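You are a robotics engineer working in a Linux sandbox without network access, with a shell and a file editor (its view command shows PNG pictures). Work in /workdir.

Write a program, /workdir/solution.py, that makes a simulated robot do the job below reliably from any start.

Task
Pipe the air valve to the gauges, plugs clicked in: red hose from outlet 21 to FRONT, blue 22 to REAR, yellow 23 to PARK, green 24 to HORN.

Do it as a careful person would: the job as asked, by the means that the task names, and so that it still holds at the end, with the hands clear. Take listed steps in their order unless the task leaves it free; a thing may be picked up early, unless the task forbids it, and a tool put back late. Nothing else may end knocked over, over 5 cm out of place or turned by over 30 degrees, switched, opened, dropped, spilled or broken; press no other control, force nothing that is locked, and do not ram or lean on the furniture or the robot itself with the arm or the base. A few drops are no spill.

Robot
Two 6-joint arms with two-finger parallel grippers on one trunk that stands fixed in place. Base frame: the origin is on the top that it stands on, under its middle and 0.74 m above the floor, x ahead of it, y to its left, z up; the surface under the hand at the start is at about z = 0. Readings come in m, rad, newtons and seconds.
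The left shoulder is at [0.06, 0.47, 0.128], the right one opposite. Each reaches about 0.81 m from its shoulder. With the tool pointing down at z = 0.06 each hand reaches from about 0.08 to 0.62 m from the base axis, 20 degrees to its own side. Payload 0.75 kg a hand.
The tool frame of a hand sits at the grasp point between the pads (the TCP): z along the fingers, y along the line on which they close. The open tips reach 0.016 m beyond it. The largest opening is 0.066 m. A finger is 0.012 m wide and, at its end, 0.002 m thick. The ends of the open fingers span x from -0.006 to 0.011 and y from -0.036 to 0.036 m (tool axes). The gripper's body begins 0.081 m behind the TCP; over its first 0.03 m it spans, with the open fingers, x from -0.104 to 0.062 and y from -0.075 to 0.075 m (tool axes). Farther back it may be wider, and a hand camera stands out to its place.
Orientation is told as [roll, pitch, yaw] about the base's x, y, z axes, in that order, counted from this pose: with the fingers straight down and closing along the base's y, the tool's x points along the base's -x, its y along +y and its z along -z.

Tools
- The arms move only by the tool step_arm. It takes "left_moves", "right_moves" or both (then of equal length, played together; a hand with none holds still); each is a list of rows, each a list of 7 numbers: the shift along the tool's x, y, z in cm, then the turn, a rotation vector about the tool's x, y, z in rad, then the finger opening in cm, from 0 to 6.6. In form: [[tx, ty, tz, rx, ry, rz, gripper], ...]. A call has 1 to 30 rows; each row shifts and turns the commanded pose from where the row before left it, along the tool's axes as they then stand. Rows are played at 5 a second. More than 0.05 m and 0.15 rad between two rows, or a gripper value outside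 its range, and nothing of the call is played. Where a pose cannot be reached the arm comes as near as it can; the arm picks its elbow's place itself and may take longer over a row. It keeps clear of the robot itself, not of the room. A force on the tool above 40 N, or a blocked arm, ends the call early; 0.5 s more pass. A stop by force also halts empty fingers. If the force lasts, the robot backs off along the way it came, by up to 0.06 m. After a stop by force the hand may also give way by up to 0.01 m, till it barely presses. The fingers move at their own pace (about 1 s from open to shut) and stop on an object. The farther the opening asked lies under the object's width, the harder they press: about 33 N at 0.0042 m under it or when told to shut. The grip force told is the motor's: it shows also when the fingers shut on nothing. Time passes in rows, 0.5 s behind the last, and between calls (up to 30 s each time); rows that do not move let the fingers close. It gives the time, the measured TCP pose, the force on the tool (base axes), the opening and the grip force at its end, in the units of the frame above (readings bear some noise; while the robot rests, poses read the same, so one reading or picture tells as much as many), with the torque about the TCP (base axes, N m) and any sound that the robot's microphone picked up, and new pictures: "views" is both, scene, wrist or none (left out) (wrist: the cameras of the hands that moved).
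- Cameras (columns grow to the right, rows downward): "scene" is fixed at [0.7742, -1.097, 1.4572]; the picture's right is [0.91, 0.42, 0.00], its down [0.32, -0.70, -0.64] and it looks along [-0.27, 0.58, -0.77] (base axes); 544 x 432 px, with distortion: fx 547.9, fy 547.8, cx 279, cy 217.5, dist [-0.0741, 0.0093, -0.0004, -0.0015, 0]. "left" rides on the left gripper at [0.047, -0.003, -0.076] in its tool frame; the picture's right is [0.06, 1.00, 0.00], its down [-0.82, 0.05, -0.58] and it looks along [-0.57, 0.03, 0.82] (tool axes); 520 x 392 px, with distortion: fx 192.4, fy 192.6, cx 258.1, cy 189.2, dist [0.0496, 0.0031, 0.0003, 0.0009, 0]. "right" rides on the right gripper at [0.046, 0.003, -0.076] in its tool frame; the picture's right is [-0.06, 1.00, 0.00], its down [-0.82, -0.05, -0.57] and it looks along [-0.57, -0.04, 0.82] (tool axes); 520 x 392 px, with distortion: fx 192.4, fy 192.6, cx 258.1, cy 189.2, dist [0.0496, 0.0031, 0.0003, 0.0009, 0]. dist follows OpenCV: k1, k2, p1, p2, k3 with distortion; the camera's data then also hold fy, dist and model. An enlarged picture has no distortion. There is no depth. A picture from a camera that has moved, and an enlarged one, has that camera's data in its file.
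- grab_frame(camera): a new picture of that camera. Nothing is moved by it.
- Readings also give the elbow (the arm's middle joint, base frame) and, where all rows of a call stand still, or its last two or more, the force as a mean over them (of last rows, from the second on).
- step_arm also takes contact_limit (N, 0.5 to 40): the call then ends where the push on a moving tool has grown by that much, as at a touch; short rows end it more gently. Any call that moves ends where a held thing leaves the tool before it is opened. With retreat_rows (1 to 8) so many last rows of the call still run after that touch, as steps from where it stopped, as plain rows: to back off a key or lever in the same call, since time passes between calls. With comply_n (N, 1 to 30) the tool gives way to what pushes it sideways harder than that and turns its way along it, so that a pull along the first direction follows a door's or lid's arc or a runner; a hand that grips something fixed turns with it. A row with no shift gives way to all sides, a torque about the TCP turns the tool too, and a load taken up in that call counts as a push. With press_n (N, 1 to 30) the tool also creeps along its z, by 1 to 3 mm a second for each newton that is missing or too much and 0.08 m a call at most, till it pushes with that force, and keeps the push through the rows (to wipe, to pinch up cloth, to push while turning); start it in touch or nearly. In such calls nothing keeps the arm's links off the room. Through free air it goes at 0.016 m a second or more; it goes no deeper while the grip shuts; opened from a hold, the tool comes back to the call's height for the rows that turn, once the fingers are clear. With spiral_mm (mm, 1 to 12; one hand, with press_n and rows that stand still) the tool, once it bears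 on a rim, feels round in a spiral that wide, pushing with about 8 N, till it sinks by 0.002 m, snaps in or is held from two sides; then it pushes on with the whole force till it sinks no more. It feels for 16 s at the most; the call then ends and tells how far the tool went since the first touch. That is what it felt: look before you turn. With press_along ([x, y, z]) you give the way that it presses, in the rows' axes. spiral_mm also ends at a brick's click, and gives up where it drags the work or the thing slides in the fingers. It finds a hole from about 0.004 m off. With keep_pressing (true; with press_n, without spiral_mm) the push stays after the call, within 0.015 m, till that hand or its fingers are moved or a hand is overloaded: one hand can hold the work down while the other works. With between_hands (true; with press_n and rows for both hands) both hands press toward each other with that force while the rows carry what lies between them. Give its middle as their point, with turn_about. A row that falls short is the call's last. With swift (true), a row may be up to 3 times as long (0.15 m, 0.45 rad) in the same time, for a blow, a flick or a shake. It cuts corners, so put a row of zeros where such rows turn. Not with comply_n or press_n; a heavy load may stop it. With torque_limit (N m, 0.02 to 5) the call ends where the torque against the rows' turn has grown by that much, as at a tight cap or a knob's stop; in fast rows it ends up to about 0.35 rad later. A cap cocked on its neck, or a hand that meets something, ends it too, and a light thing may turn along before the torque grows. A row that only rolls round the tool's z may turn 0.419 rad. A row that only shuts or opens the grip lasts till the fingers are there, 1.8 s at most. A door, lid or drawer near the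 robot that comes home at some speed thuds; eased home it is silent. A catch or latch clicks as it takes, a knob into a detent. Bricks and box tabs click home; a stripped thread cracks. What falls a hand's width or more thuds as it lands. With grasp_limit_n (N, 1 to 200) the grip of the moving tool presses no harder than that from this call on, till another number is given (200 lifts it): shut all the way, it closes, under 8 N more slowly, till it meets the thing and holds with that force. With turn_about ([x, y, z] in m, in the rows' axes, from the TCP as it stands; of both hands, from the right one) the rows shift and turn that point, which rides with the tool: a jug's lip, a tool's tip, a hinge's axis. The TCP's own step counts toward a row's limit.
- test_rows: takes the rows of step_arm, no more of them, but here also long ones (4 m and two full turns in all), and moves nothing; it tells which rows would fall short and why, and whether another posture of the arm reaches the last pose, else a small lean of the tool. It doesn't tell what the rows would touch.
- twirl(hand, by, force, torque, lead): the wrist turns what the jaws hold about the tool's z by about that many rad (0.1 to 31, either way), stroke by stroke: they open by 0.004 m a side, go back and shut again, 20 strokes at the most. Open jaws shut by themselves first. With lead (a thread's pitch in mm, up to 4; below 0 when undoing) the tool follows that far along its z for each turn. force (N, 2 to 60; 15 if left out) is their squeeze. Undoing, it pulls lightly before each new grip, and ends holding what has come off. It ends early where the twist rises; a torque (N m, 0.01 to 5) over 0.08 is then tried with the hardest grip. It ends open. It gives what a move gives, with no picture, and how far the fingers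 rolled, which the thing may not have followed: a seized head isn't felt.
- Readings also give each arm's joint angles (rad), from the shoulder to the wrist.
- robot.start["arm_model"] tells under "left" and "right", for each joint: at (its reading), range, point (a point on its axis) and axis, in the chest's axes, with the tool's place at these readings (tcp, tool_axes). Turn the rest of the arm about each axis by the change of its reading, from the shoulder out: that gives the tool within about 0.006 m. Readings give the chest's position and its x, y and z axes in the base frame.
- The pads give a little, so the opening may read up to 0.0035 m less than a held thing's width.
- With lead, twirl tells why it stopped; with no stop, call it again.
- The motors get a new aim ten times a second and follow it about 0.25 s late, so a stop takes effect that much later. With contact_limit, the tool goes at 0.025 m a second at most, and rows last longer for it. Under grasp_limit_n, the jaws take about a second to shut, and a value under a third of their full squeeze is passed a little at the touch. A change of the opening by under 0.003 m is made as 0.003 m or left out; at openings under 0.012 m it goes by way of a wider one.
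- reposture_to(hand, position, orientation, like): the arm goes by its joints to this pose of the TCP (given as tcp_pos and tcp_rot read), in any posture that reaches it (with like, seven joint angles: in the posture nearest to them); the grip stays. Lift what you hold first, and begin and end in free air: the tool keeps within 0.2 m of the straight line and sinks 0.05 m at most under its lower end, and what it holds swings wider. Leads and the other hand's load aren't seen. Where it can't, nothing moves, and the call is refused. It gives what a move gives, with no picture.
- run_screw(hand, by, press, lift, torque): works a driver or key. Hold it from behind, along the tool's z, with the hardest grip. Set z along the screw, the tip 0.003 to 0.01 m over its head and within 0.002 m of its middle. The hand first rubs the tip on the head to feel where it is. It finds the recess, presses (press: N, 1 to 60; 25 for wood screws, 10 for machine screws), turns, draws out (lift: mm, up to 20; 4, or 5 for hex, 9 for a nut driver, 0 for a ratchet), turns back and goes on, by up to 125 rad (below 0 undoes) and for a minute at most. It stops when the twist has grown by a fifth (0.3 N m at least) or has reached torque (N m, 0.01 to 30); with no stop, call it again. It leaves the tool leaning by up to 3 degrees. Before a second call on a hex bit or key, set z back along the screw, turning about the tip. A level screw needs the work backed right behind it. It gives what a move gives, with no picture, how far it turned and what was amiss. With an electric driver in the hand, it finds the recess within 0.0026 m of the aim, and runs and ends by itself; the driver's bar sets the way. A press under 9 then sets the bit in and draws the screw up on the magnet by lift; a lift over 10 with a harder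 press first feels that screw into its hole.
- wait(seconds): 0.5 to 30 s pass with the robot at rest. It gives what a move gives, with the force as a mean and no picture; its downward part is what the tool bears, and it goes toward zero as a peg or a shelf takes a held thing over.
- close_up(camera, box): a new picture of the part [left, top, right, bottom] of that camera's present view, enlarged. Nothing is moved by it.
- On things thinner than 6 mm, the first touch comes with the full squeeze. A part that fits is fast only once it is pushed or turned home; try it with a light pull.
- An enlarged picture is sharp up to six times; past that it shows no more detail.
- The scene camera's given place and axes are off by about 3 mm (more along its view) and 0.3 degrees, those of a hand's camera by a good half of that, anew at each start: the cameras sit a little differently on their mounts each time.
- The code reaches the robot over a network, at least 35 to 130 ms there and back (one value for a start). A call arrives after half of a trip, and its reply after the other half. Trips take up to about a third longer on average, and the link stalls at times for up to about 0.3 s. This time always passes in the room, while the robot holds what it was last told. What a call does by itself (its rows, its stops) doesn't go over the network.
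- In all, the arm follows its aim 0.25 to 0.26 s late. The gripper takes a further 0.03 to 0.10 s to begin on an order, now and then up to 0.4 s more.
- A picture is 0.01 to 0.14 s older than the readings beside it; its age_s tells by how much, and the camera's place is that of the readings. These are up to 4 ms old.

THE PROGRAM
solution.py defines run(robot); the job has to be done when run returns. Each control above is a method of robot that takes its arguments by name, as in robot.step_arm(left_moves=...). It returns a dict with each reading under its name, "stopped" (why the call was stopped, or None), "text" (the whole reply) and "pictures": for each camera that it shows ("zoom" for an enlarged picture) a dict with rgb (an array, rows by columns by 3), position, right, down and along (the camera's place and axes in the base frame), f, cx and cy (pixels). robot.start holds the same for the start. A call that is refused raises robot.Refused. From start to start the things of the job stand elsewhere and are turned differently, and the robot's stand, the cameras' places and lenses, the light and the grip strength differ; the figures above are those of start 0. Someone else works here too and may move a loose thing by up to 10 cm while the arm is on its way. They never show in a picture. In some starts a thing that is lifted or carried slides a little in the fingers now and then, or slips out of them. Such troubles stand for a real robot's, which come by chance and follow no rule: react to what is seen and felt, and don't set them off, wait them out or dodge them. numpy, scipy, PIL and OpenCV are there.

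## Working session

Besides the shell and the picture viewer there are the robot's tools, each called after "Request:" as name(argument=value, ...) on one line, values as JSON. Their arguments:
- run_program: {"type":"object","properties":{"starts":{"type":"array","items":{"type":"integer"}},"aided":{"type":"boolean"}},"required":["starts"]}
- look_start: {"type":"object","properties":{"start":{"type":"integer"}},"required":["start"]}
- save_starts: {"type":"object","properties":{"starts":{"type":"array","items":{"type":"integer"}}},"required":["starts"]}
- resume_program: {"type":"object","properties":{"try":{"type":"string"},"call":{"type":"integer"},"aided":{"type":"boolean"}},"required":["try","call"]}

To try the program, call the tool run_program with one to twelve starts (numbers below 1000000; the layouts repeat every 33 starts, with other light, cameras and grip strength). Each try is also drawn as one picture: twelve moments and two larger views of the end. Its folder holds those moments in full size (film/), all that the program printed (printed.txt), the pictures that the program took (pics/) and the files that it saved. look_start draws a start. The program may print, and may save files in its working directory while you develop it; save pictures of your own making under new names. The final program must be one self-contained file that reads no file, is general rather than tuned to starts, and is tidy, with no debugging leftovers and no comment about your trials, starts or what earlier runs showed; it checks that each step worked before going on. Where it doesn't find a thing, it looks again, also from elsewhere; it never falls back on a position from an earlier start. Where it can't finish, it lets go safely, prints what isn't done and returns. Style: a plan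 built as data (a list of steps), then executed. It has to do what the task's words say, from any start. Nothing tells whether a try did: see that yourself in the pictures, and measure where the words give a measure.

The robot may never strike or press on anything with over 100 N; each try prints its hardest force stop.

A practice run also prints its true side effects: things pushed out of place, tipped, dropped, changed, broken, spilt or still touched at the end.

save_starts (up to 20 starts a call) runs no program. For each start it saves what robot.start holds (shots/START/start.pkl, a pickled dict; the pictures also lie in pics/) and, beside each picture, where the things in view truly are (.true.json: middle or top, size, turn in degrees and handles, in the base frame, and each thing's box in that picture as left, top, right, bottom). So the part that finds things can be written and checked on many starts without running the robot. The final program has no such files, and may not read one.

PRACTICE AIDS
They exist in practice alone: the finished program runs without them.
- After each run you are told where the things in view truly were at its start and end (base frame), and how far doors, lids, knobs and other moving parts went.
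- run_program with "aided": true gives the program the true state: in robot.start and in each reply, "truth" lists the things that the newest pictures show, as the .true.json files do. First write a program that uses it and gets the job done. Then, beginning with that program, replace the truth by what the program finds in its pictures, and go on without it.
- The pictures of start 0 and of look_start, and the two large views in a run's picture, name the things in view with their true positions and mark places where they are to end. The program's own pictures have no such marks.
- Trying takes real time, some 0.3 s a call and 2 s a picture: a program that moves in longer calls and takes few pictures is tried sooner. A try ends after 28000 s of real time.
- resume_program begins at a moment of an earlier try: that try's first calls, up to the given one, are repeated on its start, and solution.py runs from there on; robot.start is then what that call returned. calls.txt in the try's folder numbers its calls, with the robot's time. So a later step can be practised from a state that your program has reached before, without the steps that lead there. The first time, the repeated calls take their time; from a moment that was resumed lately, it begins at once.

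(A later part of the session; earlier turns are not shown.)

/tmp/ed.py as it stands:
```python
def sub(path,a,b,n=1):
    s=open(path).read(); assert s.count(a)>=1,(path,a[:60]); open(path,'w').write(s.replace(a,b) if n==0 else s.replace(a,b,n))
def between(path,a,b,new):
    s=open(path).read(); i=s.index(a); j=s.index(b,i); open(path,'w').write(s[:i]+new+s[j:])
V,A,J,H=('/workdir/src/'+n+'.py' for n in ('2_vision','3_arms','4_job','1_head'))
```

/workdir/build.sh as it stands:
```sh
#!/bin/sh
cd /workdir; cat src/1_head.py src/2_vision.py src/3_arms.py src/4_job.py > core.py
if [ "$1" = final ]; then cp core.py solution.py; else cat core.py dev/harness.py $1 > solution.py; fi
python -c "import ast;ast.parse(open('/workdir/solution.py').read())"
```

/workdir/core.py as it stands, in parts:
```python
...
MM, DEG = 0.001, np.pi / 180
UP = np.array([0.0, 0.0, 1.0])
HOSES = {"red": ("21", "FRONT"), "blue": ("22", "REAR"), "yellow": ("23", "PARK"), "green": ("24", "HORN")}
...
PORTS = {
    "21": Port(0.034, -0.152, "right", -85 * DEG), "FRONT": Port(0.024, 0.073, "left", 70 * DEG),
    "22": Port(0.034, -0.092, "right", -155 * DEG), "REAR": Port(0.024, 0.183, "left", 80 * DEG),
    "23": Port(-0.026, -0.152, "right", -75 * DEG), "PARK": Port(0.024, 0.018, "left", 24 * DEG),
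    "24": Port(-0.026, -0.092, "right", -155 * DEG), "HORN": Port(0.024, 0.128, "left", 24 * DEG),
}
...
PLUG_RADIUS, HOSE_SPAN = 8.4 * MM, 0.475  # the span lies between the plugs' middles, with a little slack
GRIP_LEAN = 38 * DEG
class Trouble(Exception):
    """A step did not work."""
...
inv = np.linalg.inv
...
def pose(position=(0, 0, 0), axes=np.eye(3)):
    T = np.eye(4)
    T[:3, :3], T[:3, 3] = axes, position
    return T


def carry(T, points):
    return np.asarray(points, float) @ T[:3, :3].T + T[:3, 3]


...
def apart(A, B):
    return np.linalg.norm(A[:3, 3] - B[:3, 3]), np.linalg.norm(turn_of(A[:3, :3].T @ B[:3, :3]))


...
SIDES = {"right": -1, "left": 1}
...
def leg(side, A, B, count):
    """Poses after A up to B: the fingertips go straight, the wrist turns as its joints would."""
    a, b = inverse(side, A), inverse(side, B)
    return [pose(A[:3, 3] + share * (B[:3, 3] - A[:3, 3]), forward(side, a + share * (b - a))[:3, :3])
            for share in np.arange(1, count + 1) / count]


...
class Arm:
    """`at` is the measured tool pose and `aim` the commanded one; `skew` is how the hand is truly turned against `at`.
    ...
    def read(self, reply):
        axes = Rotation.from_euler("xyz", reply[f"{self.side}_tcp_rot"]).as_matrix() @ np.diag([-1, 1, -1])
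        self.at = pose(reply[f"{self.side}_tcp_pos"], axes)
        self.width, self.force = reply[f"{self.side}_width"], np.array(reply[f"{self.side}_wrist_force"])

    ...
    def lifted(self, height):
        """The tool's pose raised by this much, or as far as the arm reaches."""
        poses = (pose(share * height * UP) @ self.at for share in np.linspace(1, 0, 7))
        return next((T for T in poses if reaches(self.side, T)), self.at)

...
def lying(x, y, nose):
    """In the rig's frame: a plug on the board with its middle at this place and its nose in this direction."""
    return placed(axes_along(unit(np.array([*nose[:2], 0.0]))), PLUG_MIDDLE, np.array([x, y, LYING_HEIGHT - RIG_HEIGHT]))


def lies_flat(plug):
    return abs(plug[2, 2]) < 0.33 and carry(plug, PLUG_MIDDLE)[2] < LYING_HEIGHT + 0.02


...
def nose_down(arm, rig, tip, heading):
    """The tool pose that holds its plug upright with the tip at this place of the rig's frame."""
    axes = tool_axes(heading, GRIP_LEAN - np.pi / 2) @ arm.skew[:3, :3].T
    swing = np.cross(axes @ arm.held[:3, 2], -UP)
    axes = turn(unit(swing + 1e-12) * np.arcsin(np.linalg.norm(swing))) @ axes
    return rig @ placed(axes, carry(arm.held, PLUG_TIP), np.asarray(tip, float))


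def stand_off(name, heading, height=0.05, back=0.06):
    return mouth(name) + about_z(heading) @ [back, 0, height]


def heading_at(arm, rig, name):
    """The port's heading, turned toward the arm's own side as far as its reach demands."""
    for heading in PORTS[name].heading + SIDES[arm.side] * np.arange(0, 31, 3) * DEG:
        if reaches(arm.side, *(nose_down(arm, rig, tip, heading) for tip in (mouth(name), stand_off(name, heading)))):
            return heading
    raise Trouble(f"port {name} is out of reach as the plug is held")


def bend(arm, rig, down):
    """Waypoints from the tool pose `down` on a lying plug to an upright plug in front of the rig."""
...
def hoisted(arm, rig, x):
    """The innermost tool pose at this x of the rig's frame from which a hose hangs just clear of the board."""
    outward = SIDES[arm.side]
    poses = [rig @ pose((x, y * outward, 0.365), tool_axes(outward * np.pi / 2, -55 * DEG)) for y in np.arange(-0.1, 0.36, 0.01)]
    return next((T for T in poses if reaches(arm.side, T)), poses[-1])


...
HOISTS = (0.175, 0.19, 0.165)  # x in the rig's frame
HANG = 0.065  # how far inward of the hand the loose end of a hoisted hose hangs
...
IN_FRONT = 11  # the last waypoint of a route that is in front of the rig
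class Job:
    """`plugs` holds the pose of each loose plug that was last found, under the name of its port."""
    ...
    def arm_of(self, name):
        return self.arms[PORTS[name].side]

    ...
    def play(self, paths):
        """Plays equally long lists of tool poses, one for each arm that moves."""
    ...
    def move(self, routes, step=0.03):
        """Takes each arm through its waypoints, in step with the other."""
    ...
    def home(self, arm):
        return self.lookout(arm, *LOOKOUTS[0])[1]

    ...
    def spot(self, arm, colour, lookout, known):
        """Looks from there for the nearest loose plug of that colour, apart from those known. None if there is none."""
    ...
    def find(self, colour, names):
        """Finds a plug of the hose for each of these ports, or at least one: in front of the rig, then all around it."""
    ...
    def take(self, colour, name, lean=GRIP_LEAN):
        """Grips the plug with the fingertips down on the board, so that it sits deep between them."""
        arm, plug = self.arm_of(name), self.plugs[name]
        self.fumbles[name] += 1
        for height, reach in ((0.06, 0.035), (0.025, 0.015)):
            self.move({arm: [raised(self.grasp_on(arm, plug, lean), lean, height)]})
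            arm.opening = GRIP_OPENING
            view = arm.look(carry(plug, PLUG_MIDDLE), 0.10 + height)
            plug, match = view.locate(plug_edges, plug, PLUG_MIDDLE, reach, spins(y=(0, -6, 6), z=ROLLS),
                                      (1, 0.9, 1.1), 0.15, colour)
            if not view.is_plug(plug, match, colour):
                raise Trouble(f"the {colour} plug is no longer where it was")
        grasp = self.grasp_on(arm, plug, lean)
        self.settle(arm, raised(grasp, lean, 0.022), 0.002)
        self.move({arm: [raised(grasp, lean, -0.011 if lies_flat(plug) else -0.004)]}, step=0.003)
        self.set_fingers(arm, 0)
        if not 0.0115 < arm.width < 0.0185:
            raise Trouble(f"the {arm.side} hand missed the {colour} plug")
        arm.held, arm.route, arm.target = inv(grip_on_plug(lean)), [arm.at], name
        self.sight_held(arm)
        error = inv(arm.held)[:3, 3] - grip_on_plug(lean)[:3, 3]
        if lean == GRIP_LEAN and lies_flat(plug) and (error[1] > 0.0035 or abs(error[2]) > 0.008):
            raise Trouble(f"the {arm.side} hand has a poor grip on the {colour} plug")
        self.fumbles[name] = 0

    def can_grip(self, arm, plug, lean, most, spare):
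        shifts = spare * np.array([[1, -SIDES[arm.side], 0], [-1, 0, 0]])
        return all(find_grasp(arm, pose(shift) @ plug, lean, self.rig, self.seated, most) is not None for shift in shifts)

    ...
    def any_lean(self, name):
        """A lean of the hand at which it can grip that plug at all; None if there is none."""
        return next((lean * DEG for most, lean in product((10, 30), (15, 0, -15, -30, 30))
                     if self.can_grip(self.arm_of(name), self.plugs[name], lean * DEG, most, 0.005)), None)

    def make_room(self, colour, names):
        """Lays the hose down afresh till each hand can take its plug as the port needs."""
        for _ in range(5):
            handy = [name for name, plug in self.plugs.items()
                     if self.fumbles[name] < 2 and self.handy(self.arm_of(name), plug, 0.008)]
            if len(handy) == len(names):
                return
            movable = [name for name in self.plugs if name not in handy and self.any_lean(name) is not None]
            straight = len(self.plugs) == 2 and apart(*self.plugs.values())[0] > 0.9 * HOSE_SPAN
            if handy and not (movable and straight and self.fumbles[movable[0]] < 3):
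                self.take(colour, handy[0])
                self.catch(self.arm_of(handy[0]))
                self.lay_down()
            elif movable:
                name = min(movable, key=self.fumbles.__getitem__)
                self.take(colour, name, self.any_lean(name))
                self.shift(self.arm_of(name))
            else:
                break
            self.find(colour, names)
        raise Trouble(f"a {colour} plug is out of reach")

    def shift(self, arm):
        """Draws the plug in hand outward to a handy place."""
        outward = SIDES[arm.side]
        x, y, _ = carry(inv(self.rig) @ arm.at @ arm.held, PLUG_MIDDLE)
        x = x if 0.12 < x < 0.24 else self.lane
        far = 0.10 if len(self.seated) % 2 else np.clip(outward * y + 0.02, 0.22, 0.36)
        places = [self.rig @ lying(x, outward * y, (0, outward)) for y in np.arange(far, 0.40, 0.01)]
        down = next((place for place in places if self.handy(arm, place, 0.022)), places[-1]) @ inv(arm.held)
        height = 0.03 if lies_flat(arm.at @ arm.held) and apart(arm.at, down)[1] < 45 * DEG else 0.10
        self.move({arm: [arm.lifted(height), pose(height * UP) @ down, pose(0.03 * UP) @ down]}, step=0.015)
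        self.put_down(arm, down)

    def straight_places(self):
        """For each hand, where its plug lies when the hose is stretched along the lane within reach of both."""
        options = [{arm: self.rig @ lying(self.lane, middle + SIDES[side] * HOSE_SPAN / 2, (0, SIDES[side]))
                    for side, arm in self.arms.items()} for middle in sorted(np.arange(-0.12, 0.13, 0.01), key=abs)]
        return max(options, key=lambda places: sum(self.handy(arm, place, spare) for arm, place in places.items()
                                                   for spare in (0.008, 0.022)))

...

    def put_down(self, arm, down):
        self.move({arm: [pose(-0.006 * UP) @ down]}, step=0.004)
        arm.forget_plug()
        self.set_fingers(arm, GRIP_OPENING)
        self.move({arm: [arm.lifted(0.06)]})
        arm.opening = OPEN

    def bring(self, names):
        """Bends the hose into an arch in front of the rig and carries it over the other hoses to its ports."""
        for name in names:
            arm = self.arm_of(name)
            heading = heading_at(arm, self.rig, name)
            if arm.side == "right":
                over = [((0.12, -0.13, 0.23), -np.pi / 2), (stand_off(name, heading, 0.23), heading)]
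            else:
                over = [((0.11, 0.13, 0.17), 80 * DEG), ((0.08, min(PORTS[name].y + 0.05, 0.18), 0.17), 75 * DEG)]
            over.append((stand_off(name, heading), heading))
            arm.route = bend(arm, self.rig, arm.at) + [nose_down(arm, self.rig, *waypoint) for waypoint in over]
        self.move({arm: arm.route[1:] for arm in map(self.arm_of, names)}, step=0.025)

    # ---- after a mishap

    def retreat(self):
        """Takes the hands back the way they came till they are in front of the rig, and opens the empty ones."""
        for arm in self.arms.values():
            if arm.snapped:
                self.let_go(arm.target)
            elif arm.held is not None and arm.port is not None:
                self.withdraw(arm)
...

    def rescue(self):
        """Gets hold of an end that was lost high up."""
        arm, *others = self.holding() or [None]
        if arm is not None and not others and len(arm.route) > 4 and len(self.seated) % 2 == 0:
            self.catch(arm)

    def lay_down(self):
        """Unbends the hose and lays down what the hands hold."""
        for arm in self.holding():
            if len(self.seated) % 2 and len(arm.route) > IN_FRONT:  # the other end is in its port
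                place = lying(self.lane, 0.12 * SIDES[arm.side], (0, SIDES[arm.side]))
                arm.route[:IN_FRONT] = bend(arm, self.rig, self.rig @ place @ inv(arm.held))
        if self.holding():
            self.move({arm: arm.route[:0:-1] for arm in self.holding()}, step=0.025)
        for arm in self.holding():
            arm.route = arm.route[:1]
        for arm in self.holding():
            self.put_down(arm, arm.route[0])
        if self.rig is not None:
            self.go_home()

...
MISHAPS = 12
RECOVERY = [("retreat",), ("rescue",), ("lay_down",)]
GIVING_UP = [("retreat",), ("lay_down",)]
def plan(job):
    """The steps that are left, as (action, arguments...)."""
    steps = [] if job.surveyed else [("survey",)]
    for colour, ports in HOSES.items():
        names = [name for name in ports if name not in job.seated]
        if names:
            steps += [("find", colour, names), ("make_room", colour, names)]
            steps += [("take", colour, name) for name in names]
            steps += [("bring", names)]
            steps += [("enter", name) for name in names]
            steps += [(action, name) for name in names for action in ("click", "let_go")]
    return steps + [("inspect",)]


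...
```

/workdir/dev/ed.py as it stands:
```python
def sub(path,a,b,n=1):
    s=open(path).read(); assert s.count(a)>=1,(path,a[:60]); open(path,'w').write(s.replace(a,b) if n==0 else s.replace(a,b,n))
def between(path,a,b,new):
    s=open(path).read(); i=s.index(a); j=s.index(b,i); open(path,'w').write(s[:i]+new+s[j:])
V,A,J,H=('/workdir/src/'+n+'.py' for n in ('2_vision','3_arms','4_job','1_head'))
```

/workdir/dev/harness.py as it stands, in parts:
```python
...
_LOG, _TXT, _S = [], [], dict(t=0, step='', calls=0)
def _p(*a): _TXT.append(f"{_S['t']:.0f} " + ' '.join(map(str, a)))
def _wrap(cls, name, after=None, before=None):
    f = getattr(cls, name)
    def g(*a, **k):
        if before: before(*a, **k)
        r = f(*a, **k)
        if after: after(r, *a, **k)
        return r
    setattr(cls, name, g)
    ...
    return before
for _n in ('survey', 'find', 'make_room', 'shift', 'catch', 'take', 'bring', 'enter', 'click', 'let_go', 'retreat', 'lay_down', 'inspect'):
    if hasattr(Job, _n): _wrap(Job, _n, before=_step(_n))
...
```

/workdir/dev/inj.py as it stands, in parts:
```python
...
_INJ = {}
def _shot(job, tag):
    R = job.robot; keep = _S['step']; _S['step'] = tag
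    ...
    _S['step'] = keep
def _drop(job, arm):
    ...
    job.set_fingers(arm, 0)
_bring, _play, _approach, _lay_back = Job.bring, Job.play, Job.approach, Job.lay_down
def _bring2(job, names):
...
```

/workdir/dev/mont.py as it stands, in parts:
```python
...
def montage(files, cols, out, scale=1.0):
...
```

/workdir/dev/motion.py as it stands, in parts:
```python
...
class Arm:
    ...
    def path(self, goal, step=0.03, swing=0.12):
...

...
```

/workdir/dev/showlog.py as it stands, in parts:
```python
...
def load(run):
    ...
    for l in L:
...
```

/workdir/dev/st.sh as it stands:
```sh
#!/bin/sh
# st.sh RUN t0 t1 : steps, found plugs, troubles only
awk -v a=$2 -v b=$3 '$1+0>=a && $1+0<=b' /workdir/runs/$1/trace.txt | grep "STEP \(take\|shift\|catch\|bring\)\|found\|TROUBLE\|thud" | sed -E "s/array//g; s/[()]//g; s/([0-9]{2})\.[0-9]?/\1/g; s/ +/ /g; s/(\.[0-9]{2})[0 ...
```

View /workdir/view/a.png

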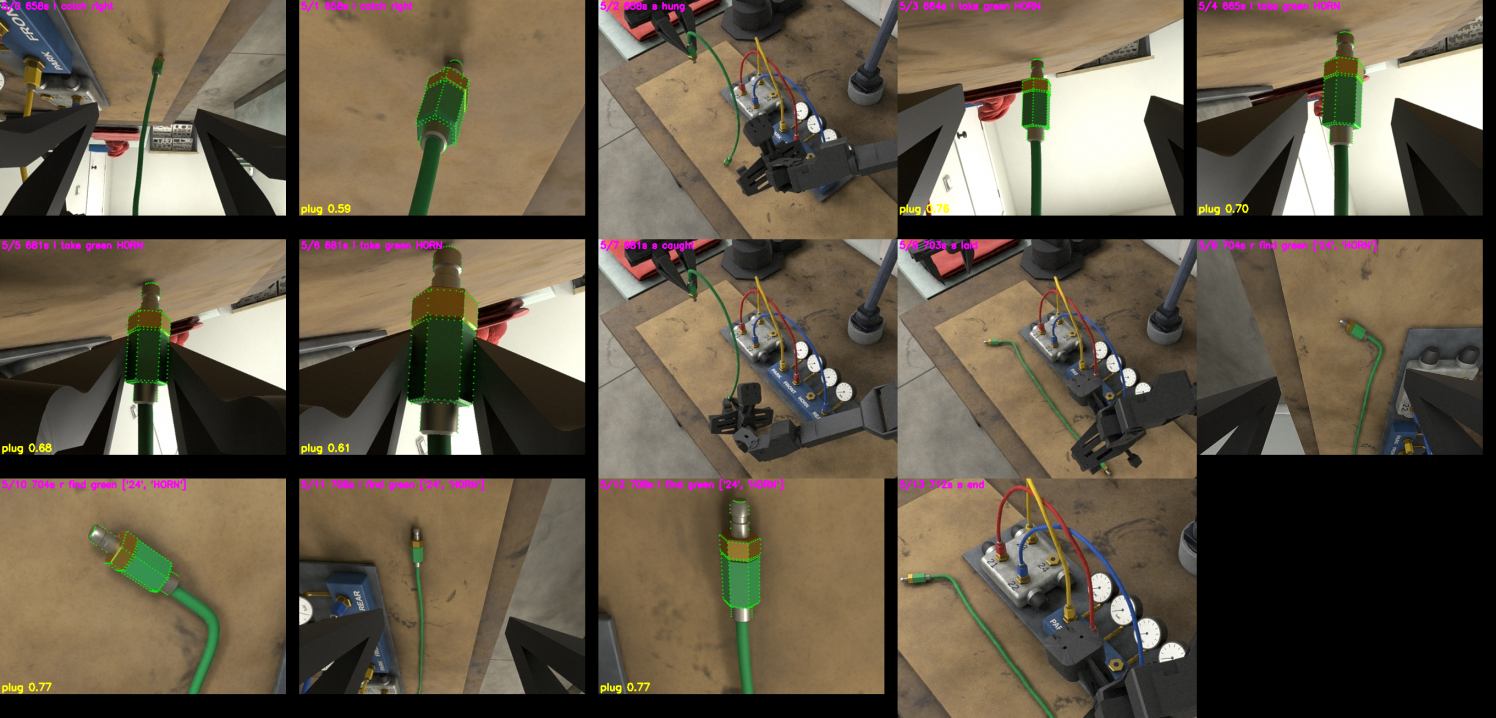

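```bash
cd /workdir/dev && python - <<'EOF'
from ed import *
between(J,"    def make_room(self","    def shift(",'''    def pick_up(self, colour, names):
        """Takes the hose by its plugs and bends it into an arch. What lies awkwardly is put right first."""
        for _ in range(6):
            if self.holding():
                return
            self.find(colour, names)
            handy = [name for name, plug in self.plugs.items()
                     if self.fumbles[name] < 2 and self.handy(self.arm_of(name), plug, 0.008)]
            movable = sorted((name for name in self.plugs if name not in handy and self.any_lean(name) is not None),
                             key=self.fumbles.__getitem__)
            straight = len(self.plugs) == 2 and apart(*self.plugs.values())[0] > 0.8 * HOSE_SPAN
            if len(handy) == len(names):
                for name in names:
                    self.take(colour, name)
                for arm in self.holding():
                    arm.route = bend(arm, self.rig, arm.at)
                return self.move({arm: arm.route[1:] for arm in self.holding()}, step=0.025)
            if movable and (not handy or straight and self.fumbles[movable[0]] < 3):
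                self.take(colour, movable[0], self.any_lean(movable[0]))
                self.shift(self.arm_of(movable[0]))
            elif handy:
                self.take(colour, handy[0])
                self.catch(self.arm_of(handy[0]))
            else:
                break
        raise Trouble(f"a {colour} plug is out of reach")

''')
between(J,"    def straight_places(","    def put_down(",'''    def way_from_lane(self, arm, span):
        """The waypoints by which the plug in hand would have come from a hose lying along the lane."""
        middle = np.clip(-carry(self.rig, [self.lane, 0, 0])[1], -0.11, 0.11)
        place = lying(self.lane, middle + SIDES[arm.side] * span / 2, (0, SIDES[arm.side]))
        return bend(arm, self.rig, self.rig @ place @ inv(arm.held))

    def catch(self, arm):
        """Hoists the hose by the plug in hand, takes its loose end with the other hand and makes an arch of it."""
        colour, name = next((colour, name) for colour, names in HOSES.items() for name in names
                            if arm.target in names and name != arm.target)
        other = self.arm_of(name)
        for _ in HOISTS:
            top = hoisted(arm, self.rig, next(self.hoists))
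            arm.route = self.way_from_lane(arm, HOSE_SPAN) + [top]
            self.move({arm: [arm.lifted(np.clip(0.15 - arm.at[2, 3], 0, 0.08)), top], other: [self.home(other)] * 2}, step=0.02)
            # Its swing dies down for a while; standing on its nose stops it.
            self.play({arm: [top] * 14 + leg(arm.side, top, pose(-0.033 * UP) @ top, 11)})
            x, y, _ = (inv(self.rig) @ top)[:3, 3]
            plug = self.spot(other, colour, (x - 0.02, HANG - SIDES[arm.side] * y, 0.23, 44), [arm.at @ arm.held])
            if plug is not None and self.can_grip(other, plug, GRIP_LEAN, 10, 0.005):
                self.plugs[name] = plug
                self.take(colour, name)
                other.route = self.way_from_lane(other, HOSE_SPAN) + [other.lifted(0.06)]
                self.move({hand: hand.route[:-3:-1] for hand in (arm, other)}, step=0.02)
                arm.route, other.route = arm.route[:-1], other.route[:-1]
                return
        self.lay_down()

''')
between(J,"    def bring(self","    # ---- after a mishap",'''    def bring(self):
        """Carries the arch over the other hoses to its ports."""
        for arm in self.holding():
            name, heading = arm.target, heading_at(arm, self.rig, arm.target)
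            if arm.side == "right":
                over = [((0.12, -0.13, 0.23), -np.pi / 2), (stand_off(name, heading, 0.23), heading)]
            else:
                over = [((0.11, 0.13, 0.17), 80 * DEG), ((0.08, min(PORTS[name].y + 0.05, 0.18), 0.17), 75 * DEG)]
            arm.route += [nose_down(arm, self.rig, *waypoint) for waypoint in over + [(stand_off(name, heading), heading)]]
        self.move({arm: arm.route[IN_FRONT:] for arm in self.holding()}, step=0.025)

''')
between(J,"    def rescue(self","        if self.holding():\n            self.move({arm: arm.route[:0",'''    def rescue(self):
        """Gets hold of an end that was lost high up; otherwise lays the hose down for a fresh start."""
        holding = self.holding()
        if len(holding) == 1 and len(holding[0].route) > 4 and len(self.seated) % 2 == 0:
            self.catch(holding[0])
        else:
            self.lay_down()

    def lay_down(self):
        """Unbends the hose and lays down what the hands hold."""
        for arm in self.holding():
            if len(self.seated) % 2 and len(arm.route) > IN_FRONT:  # the other end is in its port
                arm.route[:IN_FRONT] = self.way_from_lane(arm, 0.24)
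''')
sub(J,"if lean == GRIP_LEAN and lies_flat(plug) and (error[1]","if lean == GRIP_LEAN and (error[1]")
sub(J,'RECOVERY = [("retreat",), ("rescue",), ("lay_down",)]','RECOVERY = [("retreat",), ("rescue",)]')
sub(J,'''[("survey",)]''','''[("lay_down",), ("survey",)]''')
between(J,'''            steps += [("find", colour''','''            steps += [("enter"''','''            steps += [("pick_up", colour, names), ("bring",)]
''')
sub('/workdir/dev/harness.py',"'make_room', 'shift'","'pick_up', 'shift'")
s=open('inj.py').read()
s=s[:s.index("_bring, _play,")]+'''_pick, _bring, _play, _approach, _bend = Job.pick_up, Job.bring, Job.play, Job.approach, bend
def _pick2(job, colour, names):
    _S['colour'] = colour
    if 'rng' not in _INJ: _INJ['rng'] = np.random.default_rng(int(abs(job.robot.start['left_tcp_pos'][0]) * 1e5) + _SEED)
    if colour not in _INJ and len(names) == 2:
        r = _INJ['rng']; _INJ[colour] = True
        _INJ['now'] = (r.choice(['bend', 'bring', 'bring', 'approach']), r.choice(['left', 'right']), r.uniform(0.15, 1), r.choice(['left', 'right']))
    _pick(job, colour, names)
def _play2(job, paths):
    now = _INJ.get('now'); N = len(next(iter(paths.values())))
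    if now and len(job.holding()) == 2 and len(paths) == 2 and all(len(a.route) == dict(bend=11, bring=14).get(now[0]) for a in paths):
        _INJ['now'] = None; n = max(1, int(now[2] * N)); _p(now[0], 'row', n, 'of', N); print(now[0], n, N, end=' ')
        _play(job, {a: p[:n] for a, p in paths.items()}); _drop(job, job.arms[now[1]])
        paths = {a: p[n:] for a, p in paths.items()}
    _play(job, paths)
def _approach2(job, arm, name):
    _approach(job, arm, name); now = _INJ.get('now')
    if now and now[0] == 'approach' and arm.side == now[3]:
        _INJ['now'] = None; _drop(job, job.arms[now[1]])
_wrap(Job, 'spot', lambda r, job, *a: job.holding() and _shot(job, 'hung'))
_wrap(Job, 'lay_down', lambda r, job, *a: 'colour' in _S and _shot(job, 'laid'))
Job.pick_up, Job.play, Job.approach = _pick2, _play2, _approach2
_SEED = 0
'''
open('inj.py','w').write(s)
EOF
cd .. && ./build.sh dev/inj.py && python -m pyflakes core.py 2>/dev/null
```

```text
(no output)
```

Request:
run_program(starts=[7,24,2,27,19,14], aided=true)

```text
start 7: the program ran to its end; ended at 1114 s after 579 calls; force stops 0; side effects: none; picture: runs/040_start7/film.png
truly, at the start (base frame, m): red air hose middle [0.408, 0.01, 0.016]; red hose plug middle [0.42, -0.243, 0.019], turned -87.0 degrees; red hose plug middle [0.398, 0.263, 0.019], turned -86.0 degrees; blue air hose middle [0.488, 0.013, 0.016]; blue hose plug middle [0.5, -0.24, 0.019], turned -86.0 degrees; blue hose plug middle [0.478, 0.267, 0.019], turned -86.0 degrees; yellow air hose middle [0.371, -0.056, 0.016]; yellow hose plug middle [0.383, -0.309, 0.019], turned -87.0 degrees; yellow hose plug middle [0.361, 0.198, 0.019], turned -86.0 degrees; green air hose middle [0.451, -0.052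, 0.016]; green hose plug middle [0.462, -0.306, 0.019], turned -87.0 degrees; green hose plug middle [0.441, 0.201, 0.019], turned -86.0 degrees; air valve test rig middle [0.264, -0.028, 0.058], turned 92.0 degrees; air valve job board middle [0.352, -0.024, 0.006], turned 92.0 degrees
truly, at the end (base frame, m): red air hose middle [0.296, -0.06, 0.19]; red hose plug middle [0.302, -0.178, 0.071], turned 127.0 degrees; red hose plug middle [0.283, 0.047, 0.07], turned 85.0 degrees; blue air hose middle [0.293, 0.002, 0.18]; blue hose plug middle [0.278, 0.157, 0.07], turned 116.0 degrees; yellow air hose middle [0.279, -0.098, 0.197]; yellow hose plug middle [0.242, -0.18, 0.07], turned 110.0 degrees; yellow hose plug middle [0.285, -0.008, 0.07], turned 33.0 degrees; green air hose middle [0.283, -0.027, 0.188]; green hose plug middle [0.239, -0.12, 0.07], turned -3.0 degrees; green hose plug middle [0.281, 0.102, 0.07], turned 86.0 degrees; air valve job board middle [0.352, -0.025, 0.006], turned 92.0 degrees; air valve test rig middle [0.264, -0.029, 0.058], turned 92.0 degrees
bring 9 20 inject right: 67s [bring ] the plug slipped out of the right hand
bring 31 32 inject right: 261s [bring ] the plug slipped out of the right hand
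302s [take blue 22] the right hand missed the blue plug
inject right: inject right: 676s [enter 24] the plug slipped out of the right hand
716s [take green 24] the right hand has a poor grip on the green plug
811s [enter HORN] port HORN is not seen
953s [take green HORN] the green plug is no longer where it was
seated 8 real 2519

start 24: the program ran to its end; ended at 1111 s after 557 calls; force stops 0; side effects: none; picture: runs/040_start24/film.png
truly, at the start (base frame, m): red air hose middle [0.412, 0.156, 0.016]; red hose plug middle [0.394, -0.097, 0.019], turned -94.0 degrees; red hose plug middle [0.432, 0.409, 0.019], turned -93.0 degrees; blue air hose middle [0.492, 0.15, 0.016]; blue hose plug middle [0.474, -0.103, 0.019], turned -93.0 degrees; blue hose plug middle [0.512, 0.403, 0.019], turned -93.0 degrees; yellow air hose middle [0.367, 0.095, 0.016]; yellow hose plug middle [0.349, -0.158, 0.019], turned -94.0 degrees; yellow hose plug middle [0.387, 0.348, 0.019], turned -93.0 degrees; green air hose middle [0.447, 0.089, 0.016]; green hose plug middle [0.429, -0.164, 0.019], turned -94.0 degrees; green hose plug middle [0.467, 0.342, 0.019], turned -93.0 degrees; air valve test rig middle [0.265, 0.135, 0.058], turned 86.0 degrees; air valve job board middle [0.353, 0.128, 0.006], turned 86.0 degrees
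truly, at the end (base frame, m): red air hose middle [0.238, 0.09, 0.172]; red hose plug middle [0.284, -0.019, 0.07], turned 176.0 degrees; red hose plug middle [0.291, 0.206, 0.07], turned 146.0 degrees; blue air hose middle [0.328, 0.175, 0.107]; blue hose plug middle [0.289, 0.04, 0.07], turned 46.0 degrees; blue hose plug middle [0.299, 0.316, 0.071], turned 105.0 degrees; yellow air hose middle [0.253, 0.067, 0.2]; yellow hose plug middle [0.224, -0.015, 0.071], turned 71.0 degrees; yellow hose plug middle [0.287, 0.152, 0.071], turned 84.0 degrees; green air hose middle [0.224, 0.156, 0.184]; green hose plug middle [0.228, 0.046, 0.07], turned -8.0 degrees; green hose plug middle [0.296, 0.261, 0.071], turned 24.0 degrees; air valve job board middle [0.352, 0.128, 0.006], turned 86.0 degrees; air valve test rig middle [0.263, 0.133, 0.058], turned 86.0 degrees
bring 8 20 inject left: 102s [bring ] the plug slipped out of the left hand
bring 12 30 inject left: 451s [bring ] the plug slipped out of the left hand
inject right: bend 12 20 inject right: 917s [take green HORN] the plug slipped out of the right hand
seated 8 real 2461

start 2: the program ran to its end; ended at 3747 s after 1954 calls; force stops 0; side effects: none; picture: runs/040_start2/film.png
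truly, at the start (base frame, m): red air hose middle [0.4, -0.052, 0.016]; red hose plug middle [0.404, -0.306, 0.019], turned -89.0 degrees; red hose plug middle [0.397, 0.201, 0.019], turned -88.0 degrees; blue air hose middle [0.48, -0.051, 0.016]; blue hose plug middle [0.484, -0.305, 0.019], turned -88.0 degrees; blue hose plug middle [0.477, 0.202, 0.019], turned -88.0 degrees; yellow air hose middle [0.36, -0.117, 0.016]; yellow hose plug middle [0.364, -0.37, 0.019], turned -89.0 degrees; yellow hose plug middle [0.358, 0.137, 0.019], turned -88.0 degrees; green air hose middle [0.44, -0.116, 0.016]; green hose plug middle [0.444, -0.369, 0.019], turned -89.0 degrees; green hose plug middle [0.438, 0.138, 0.019], turned -88.0 degrees; air valve test rig middle [0.255, -0.086, 0.058], turned 91.0 degrees; air valve job board middle [0.343, -0.085, 0.006], turned 91.0 degrees
truly, at the end (base frame, m): red air hose middle [0.225, -0.148, 0.149]; red hose plug middle [0.29, -0.236, 0.07], turned 135.0 degrees; red hose plug middle [0.277, -0.011, 0.07], turned 39.0 degrees; blue air hose middle [0.253, -0.146, 0.095]; blue hose plug middle [0.398, -0.235, 0.019], turned -153.0 degrees; blue hose plug middle [0.258, -0.103, 0.03], turned 68.0 degrees; yellow air hose middle [0.352, -0.117, 0.016]; yellow hose plug middle [0.361, -0.371, 0.019], turned -90.0 degrees; yellow hose plug middle [0.334, 0.136, 0.019], turned -83.0 degrees; green air hose middle [0.456, -0.112, 0.016]; green hose plug middle [0.483, -0.364, 0.019], turned -82.0 degrees; green hose plug middle [0.435, 0.14, 0.019], turned -83.0 degrees; air valve job board middle [0.344, -0.085, 0.006], turned 91.0 degrees; air valve test rig middle [0.256, -0.086, 0.058], turned 91.0 degrees
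bend 17 20 inject right: 67s [take red FRONT] the plug slipped out of the right hand
100s [take red 21] the red plug is no longer where it was
inject left: 328s [enter 22] the plug slipped out of the left hand
887s [lay_down ] a blue plug is out of reach
1122s [shift right] a blue plug is out of reach
1302s [take blue 22] the right hand has a poor grip on the blue plug
1683s [shift right] the plug slipped out of the right hand
2015s [lay_down ] a blue plug is out of reach
2364s [shift right] a blue plug is out of reach
2802s [lay_down ] a blue plug is out of reach
3227s [shift right] a blue plug is out of reach
3304s [take blue 22] the right hand has a poor grip on the blue plug
3742s [lay_down ] a blue plug is out of reach
Not done: the blue hose is not clicked into 22.
Not done: the blue hose is not clicked into REAR.
Not done: the yellow hose is not clicked into 23.
Not done: the yellow hose is not clicked into PARK.
Not done: the green hose is not clicked into 24.
Not done: the green hose is not clicked into HORN.
seated 2 real 6956

start 27: the program ran to its end; ended at 1162 s after 633 calls; force stops 3, the hardest at 65 N; side effects: air yellow hose a on the floor; air yellow hose b on the floor; picture: runs/040_start27/film.png
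truly, at the start (base frame, m): red air hose middle [0.419, 0.119, 0.016]; red hose plug middle [0.438, -0.134, 0.019], turned -85.0 degrees; red hose plug middle [0.402, 0.372, 0.019], turned -84.0 degrees; blue air hose middle [0.499, 0.125, 0.016]; blue hose plug middle [0.518, -0.128, 0.019], turned -85.0 degrees; blue hose plug middle [0.481, 0.378, 0.019], turned -85.0 degrees; yellow air hose middle [0.384, 0.053, 0.016]; yellow hose plug middle [0.402, -0.2, 0.019], turned -85.0 degrees; yellow hose plug middle [0.366, 0.305, 0.019], turned -84.0 degrees; green air hose middle [0.463, 0.058, 0.016]; green hose plug middle [0.482, -0.195, 0.019], turned -85.0 degrees; green hose plug middle [0.446, 0.311, 0.019], turned -84.0 degrees; air valve test rig middle [0.276, 0.077, 0.058], turned 94.0 degrees; air valve job board middle [0.364, 0.083, 0.006], turned 94.0 degrees
truly, at the end (base frame, m): red air hose middle [0.305, 0.024, 0.19]; red hose plug middle [0.322, -0.068, 0.07], turned 121.0 degrees; red hose plug middle [0.293, 0.156, 0.07], turned 72.0 degrees; blue air hose middle [0.293, 0.112, 0.181]; blue hose plug middle [0.284, 0.266, 0.07], turned 77.0 degrees; yellow air hose middle [0.456, -0.258, -0.734]; yellow hose plug middle [0.519, -0.154, -0.731], turned -120.0 degrees; yellow hose plug middle [0.623, -0.314, -0.733], turned -66.0 degrees; green air hose middle [0.469, 0.149, 0.016]; green hose plug middle [0.511, -0.101, 0.019], turned -71.0 degrees; green hose plug middle [0.437, 0.4, 0.019], turned -83.0 degrees; air valve job board middle [0.364, 0.084, 0.006], turned 94.0 degrees; air valve test rig middle [0.277, 0.079, 0.058], turned 95.0 degrees
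bring 17 20 inject right: 106s [bring ] the plug slipped out of the right hand
bring 19 31 inject right: 413s [bring ] the plug slipped out of the right hand
inject left: 696s [enter 23] the plug slipped out of the left hand
779s [lay_down ] a move was stopped: stopped in row 4 (right hand): the force on the tool passed its limit at 65 N (the readings are from after the stop) (hand on the other arm); the commanded pose is now the measured one
845s [lay_down ] a move was stopped: stopped in row 4 (right hand): the force on the tool passed its limit at 52 N (the readings are from after the stop) (hand on the other arm); the commanded pose is now the measured one
887s [take yellow PARK] a move was stopped: stopped in row 8 (left hand): the force on the tool passed its limit at 43 N (the readings are from after the stop); the commanded pose is now the measured one
1007s [find yellow ['23', 'PARK']] no yellow plug is found
1032s [find yellow ['23', 'PARK']] no yellow plug is found
1057s [find yellow ['23', 'PARK']] no yellow plug is found
1082s [find yellow ['23', 'PARK']] no yellow plug is found
1107s [find yellow ['23', 'PARK']] no yellow plug is found
1132s [find yellow ['23', 'PARK']] no yellow plug is found
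1158s [find yellow ['23', 'PARK']] no yellow plug is found
Not done: the yellow hose is not clicked into 23.
Not done: the yellow hose is not clicked into PARK.
Not done: the green hose is not clicked into 24.
Not done: the green hose is not clicked into HORN.
seated 4 real 2244

start 19: the program ran to its end; ended at 2143 s after 1148 calls; force stops 0; side effects: air blue hose a on the floor; air blue hose b on the floor; picture: runs/040_start19/film.png
truly, at the start (base frame, m): red air hose middle [0.433, -0.003, 0.016]; red hose plug middle [0.432, -0.257, 0.019], turned -90.0 degrees; red hose plug middle [0.435, 0.25, 0.019], turned -89.0 degrees; blue air hose middle [0.513, -0.004, 0.016]; blue hose plug middle [0.512, -0.257, 0.019], turned -89.0 degrees; blue hose plug middle [0.515, 0.25, 0.019], turned -89.0 degrees; yellow air hose middle [0.392, -0.067, 0.016]; yellow hose plug middle [0.392, -0.321, 0.019], turned -90.0 degrees; yellow hose plug middle [0.394, 0.186, 0.019], turned -89.0 degrees; green air hose middle [0.472, -0.068, 0.016]; green hose plug middle [0.472, -0.321, 0.019], turned -90.0 degrees; green hose plug middle [0.474, 0.186, 0.019], turned -89.0 degrees; air valve test rig middle [0.287, -0.035, 0.058], turned 90.0 degrees; air valve job board middle [0.375, -0.035, 0.006], turned 90.0 degrees
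truly, at the end (base frame, m): red air hose middle [0.288, -0.088, 0.188]; red hose plug middle [0.317, -0.186, 0.071], turned 68.0 degrees; red hose plug middle [0.309, 0.04, 0.071], turned 70.0 degrees; blue air hose middle [0.646, -0.41, -0.735]; blue hose plug middle [0.833, -0.318, -0.732], turned -12.0 degrees; yellow air hose middle [0.391, -0.065, 0.016]; yellow hose plug middle [0.39, -0.319, 0.019], turned -92.0 degrees; yellow hose plug middle [0.377, 0.187, 0.019], turned -83.0 degrees; green air hose middle [0.526, -0.064, 0.011]; green hose plug middle [0.547, -0.315, 0.007], turned -91.0 degrees; green hose plug middle [0.475, 0.183, 0.019], turned -76.0 degrees; air valve job board middle [0.375, -0.035, 0.006], turned 90.0 degrees; air valve test rig middle [0.286, -0.036, 0.058], turned 89.0 degrees
bring 10 20 inject right: 67s [bring ] the plug slipped out of the right hand
bring 21 32 inject left: 266s [bring ] the plug slipped out of the left hand
949s [lay_down ] a blue plug is out of reach
1407s [shift right] a blue plug is out of reach
1482s [find blue ['22', 'REAR']] a blue plug is out of reach
1561s [find blue ['22', 'REAR']] a blue plug is out of reach
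1641s [find blue ['22', 'REAR']] a blue plug is out of reach
1728s [find blue ['22', 'REAR']] a blue plug is out of reach
1810s [find blue ['22', 'REAR']] a blue plug is out of reach
1894s [find blue ['22', 'REAR']] no blue plug is found
1979s [find blue ['22', 'REAR']] no blue plug is found
2060s [find blue ['22', 'REAR']] a blue plug is out of reach
2138s [find blue ['22', 'REAR']] a blue plug is out of reach
Not done: the blue hose is not clicked into 22.
Not done: the blue hose is not clicked into REAR.
Not done: the yellow hose is not clicked into 23.
Not done: the yellow hose is not clicked into PARK.
Not done: the green hose is not clicked into 24.
Not done: the green hose is not clicked into HORN.
seated 2 real 3795

start 14: the program ran to its end; ended at 1672 s after 870 calls; force stops 0; side effects: none; picture: runs/040_start14/film.png
truly, at the start (base frame, m): red air hose middle [0.385, 0.145, 0.016]; red hose plug middle [0.374, -0.109, 0.019], turned -92.0 degrees; red hose plug middle [0.397, 0.398, 0.019], turned -91.0 degrees; blue air hose middle [0.465, 0.141, 0.016]; blue hose plug middle [0.454, -0.112, 0.019], turned -92.0 degrees; blue hose plug middle [0.477, 0.394, 0.019], turned -91.0 degrees; yellow air hose middle [0.342, 0.083, 0.016]; yellow hose plug middle [0.331, -0.171, 0.019], turned -92.0 degrees; yellow hose plug middle [0.354, 0.336, 0.019], turned -91.0 degrees; green air hose middle [0.422, 0.079, 0.016]; green hose plug middle [0.411, -0.174, 0.019], turned -92.0 degrees; green hose plug middle [0.434, 0.332, 0.019], turned -91.0 degrees; air valve test rig middle [0.238, 0.119, 0.058], turned 87.0 degrees; air valve job board middle [0.326, 0.115, 0.006], turned 87.0 degrees
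truly, at the end (base frame, m): red air hose middle [0.204, 0.105, 0.091]; red hose plug middle [0.263, -0.033, 0.07], turned 178.0 degrees; red hose plug middle [0.263, 0.193, 0.07], turned 163.0 degrees; blue air hose middle [0.262, 0.151, 0.182]; blue hose plug middle [0.265, 0.027, 0.07], turned -2.0 degrees; blue hose plug middle [0.268, 0.303, 0.071], turned 53.0 degrees; yellow air hose middle [0.242, 0.051, 0.197]; yellow hose plug middle [0.203, -0.03, 0.07], turned 74.0 degrees; yellow hose plug middle [0.261, 0.138, 0.07], turned 5.0 degrees; green air hose middle [0.254, 0.148, 0.19]; green hose plug middle [0.205, 0.03, 0.07], turned 53.0 degrees; green hose plug middle [0.266, 0.248, 0.07], turned -9.0 degrees; air valve job board middle [0.326, 0.115, 0.006], turned 87.0 degrees; air valve test rig middle [0.238, 0.119, 0.058], turned 87.0 degrees
bring 6 20 inject left: 93s [bring ] the plug slipped out of the left hand
212s [catch right] the plug slipped out of the right hand
233s [take red 21] the red plug is no longer where it was
255s [take red 21] the red plug is no longer where it was
326s [take red 21 0.2617993877991494] the right hand cannot grip the plug where it lies
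415s [take red 21] the right hand missed the red plug
447s [take red 21] the right hand missed the red plug
568s [take red 21] the right hand missed the red plug
618s [take red 21] the red plug is no longer where it was
655s [take red 21] the red plug is no longer where it was
bring 17 30 inject right: 1062s [bring ] the plug slipped out of the right hand
inject right: inject left: 1509s [enter HORN] the plug slipped out of the left hand
seated 8 real 3477
```

```bash
cd /workdir && cat > dev/s12.py <<'EOF'
# s12.py RUN t0 t1 [n] : scene shots (dropped/hung/laid)
import sys; sys.path.insert(0,'/workdir/dev')
from showlog import *
ims=[]
for a in sys.argv[2:]:
    run,t0,t1=a.split(':');L=load(run+'/')
    for i,l in enumerate(L):
        if l['cam']=='scene' and float(t0)<=l['t']<=float(t1):
            im=np.ascontiguousarray(l['pic']['rgb'][...,::-1]);cv2.putText(im,f"{run.split('start')[1]}/{i} {l['t']:.0f} {l['tag']}",(3,24),0,0.9,(255,0,255),2);ims.append(im)
print(len(ims));montage(ims[:24],6,'/workdir/view/a.png',float(sys.argv[1]))
EOF
python dev/s12.py 0.5 040_start2:320:480 040_start19:260:420 040_start27:690:900; for r in "040_start2 320 620" "040_start19 260 560" "040_start27 690 1000"; do echo == $r; dev/st.sh $r | head -22; done
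```

```text
20
== 040_start2 320 620
324 !! ['heard: thud']
328 TROUBLE the plug slipped out of the left hand
338 STEP catch right
461 found {'22': [ 151, -186, -40], [ 0.5, -0.9, 0. ], 'REAR': [ 25, 22, -48], [-0.1, 0.9, -0.4]}
461 STEP take blue 22 0.26
478 STEP shift right
505 found {'22': [ 154, -240, -39], [ 0.2, -1. , 0. ], 'REAR': [ 27 , 27 , -45], [-0.1, 0.9, -0.4]}
505 STEP take blue 22
518 STEP catch right
== 040_start19 260 560
264 !! ['heard: thud']
266 TROUBLE the plug slipped out of the left hand
273 STEP catch right
375 found {'22': [ 121, -223, -33], [-0.3, -1. , -0. ], 'REAR': [ 29, 16, -40], [ 0.3, -0.5, 0.8]}
375 STEP take blue 22
391 STEP catch right
505 found {'22': [ 135, -204, -34], [ 0.4, -0.9, -0. ], 'REAR': [ 83, -175, -27], [ 0.6, 0.8, -0. ]}
505 STEP take blue 22 0.26
521 STEP shift right
549 found {'22': [ 137 , -231, -33], [ 0.1, -1. , -0. ], 'REAR': [ 83, -176, -26], [ 0.6, 0.8, -0. ]}
549 STEP take blue 22
== 040_start27 690 1000
696 TROUBLE the plug slipped out of the left hand
703 STEP catch right
779 TROUBLE a move was stopped: stopped in row 4 right hand: the force on the tool passed its limit at 65 N the readings are from after the stop hand 
782 STEP catch right
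789 !! ['heard: thud']
845 TROUBLE a move was stopped: stopped in row 4 right hand: the force on the tool passed its limit at 52 N the readings are from after the stop hand 
848 STEP catch right
855 !! ['heard: thud']
881 STEP take yellow PARK
887 TROUBLE a move was stopped: stopped in row 8 left hand: the force on the tool passed its limit at 43 N the readings are from after the stop; the c
891 STEP catch right
986 !! ['heard: thud, thud']
```

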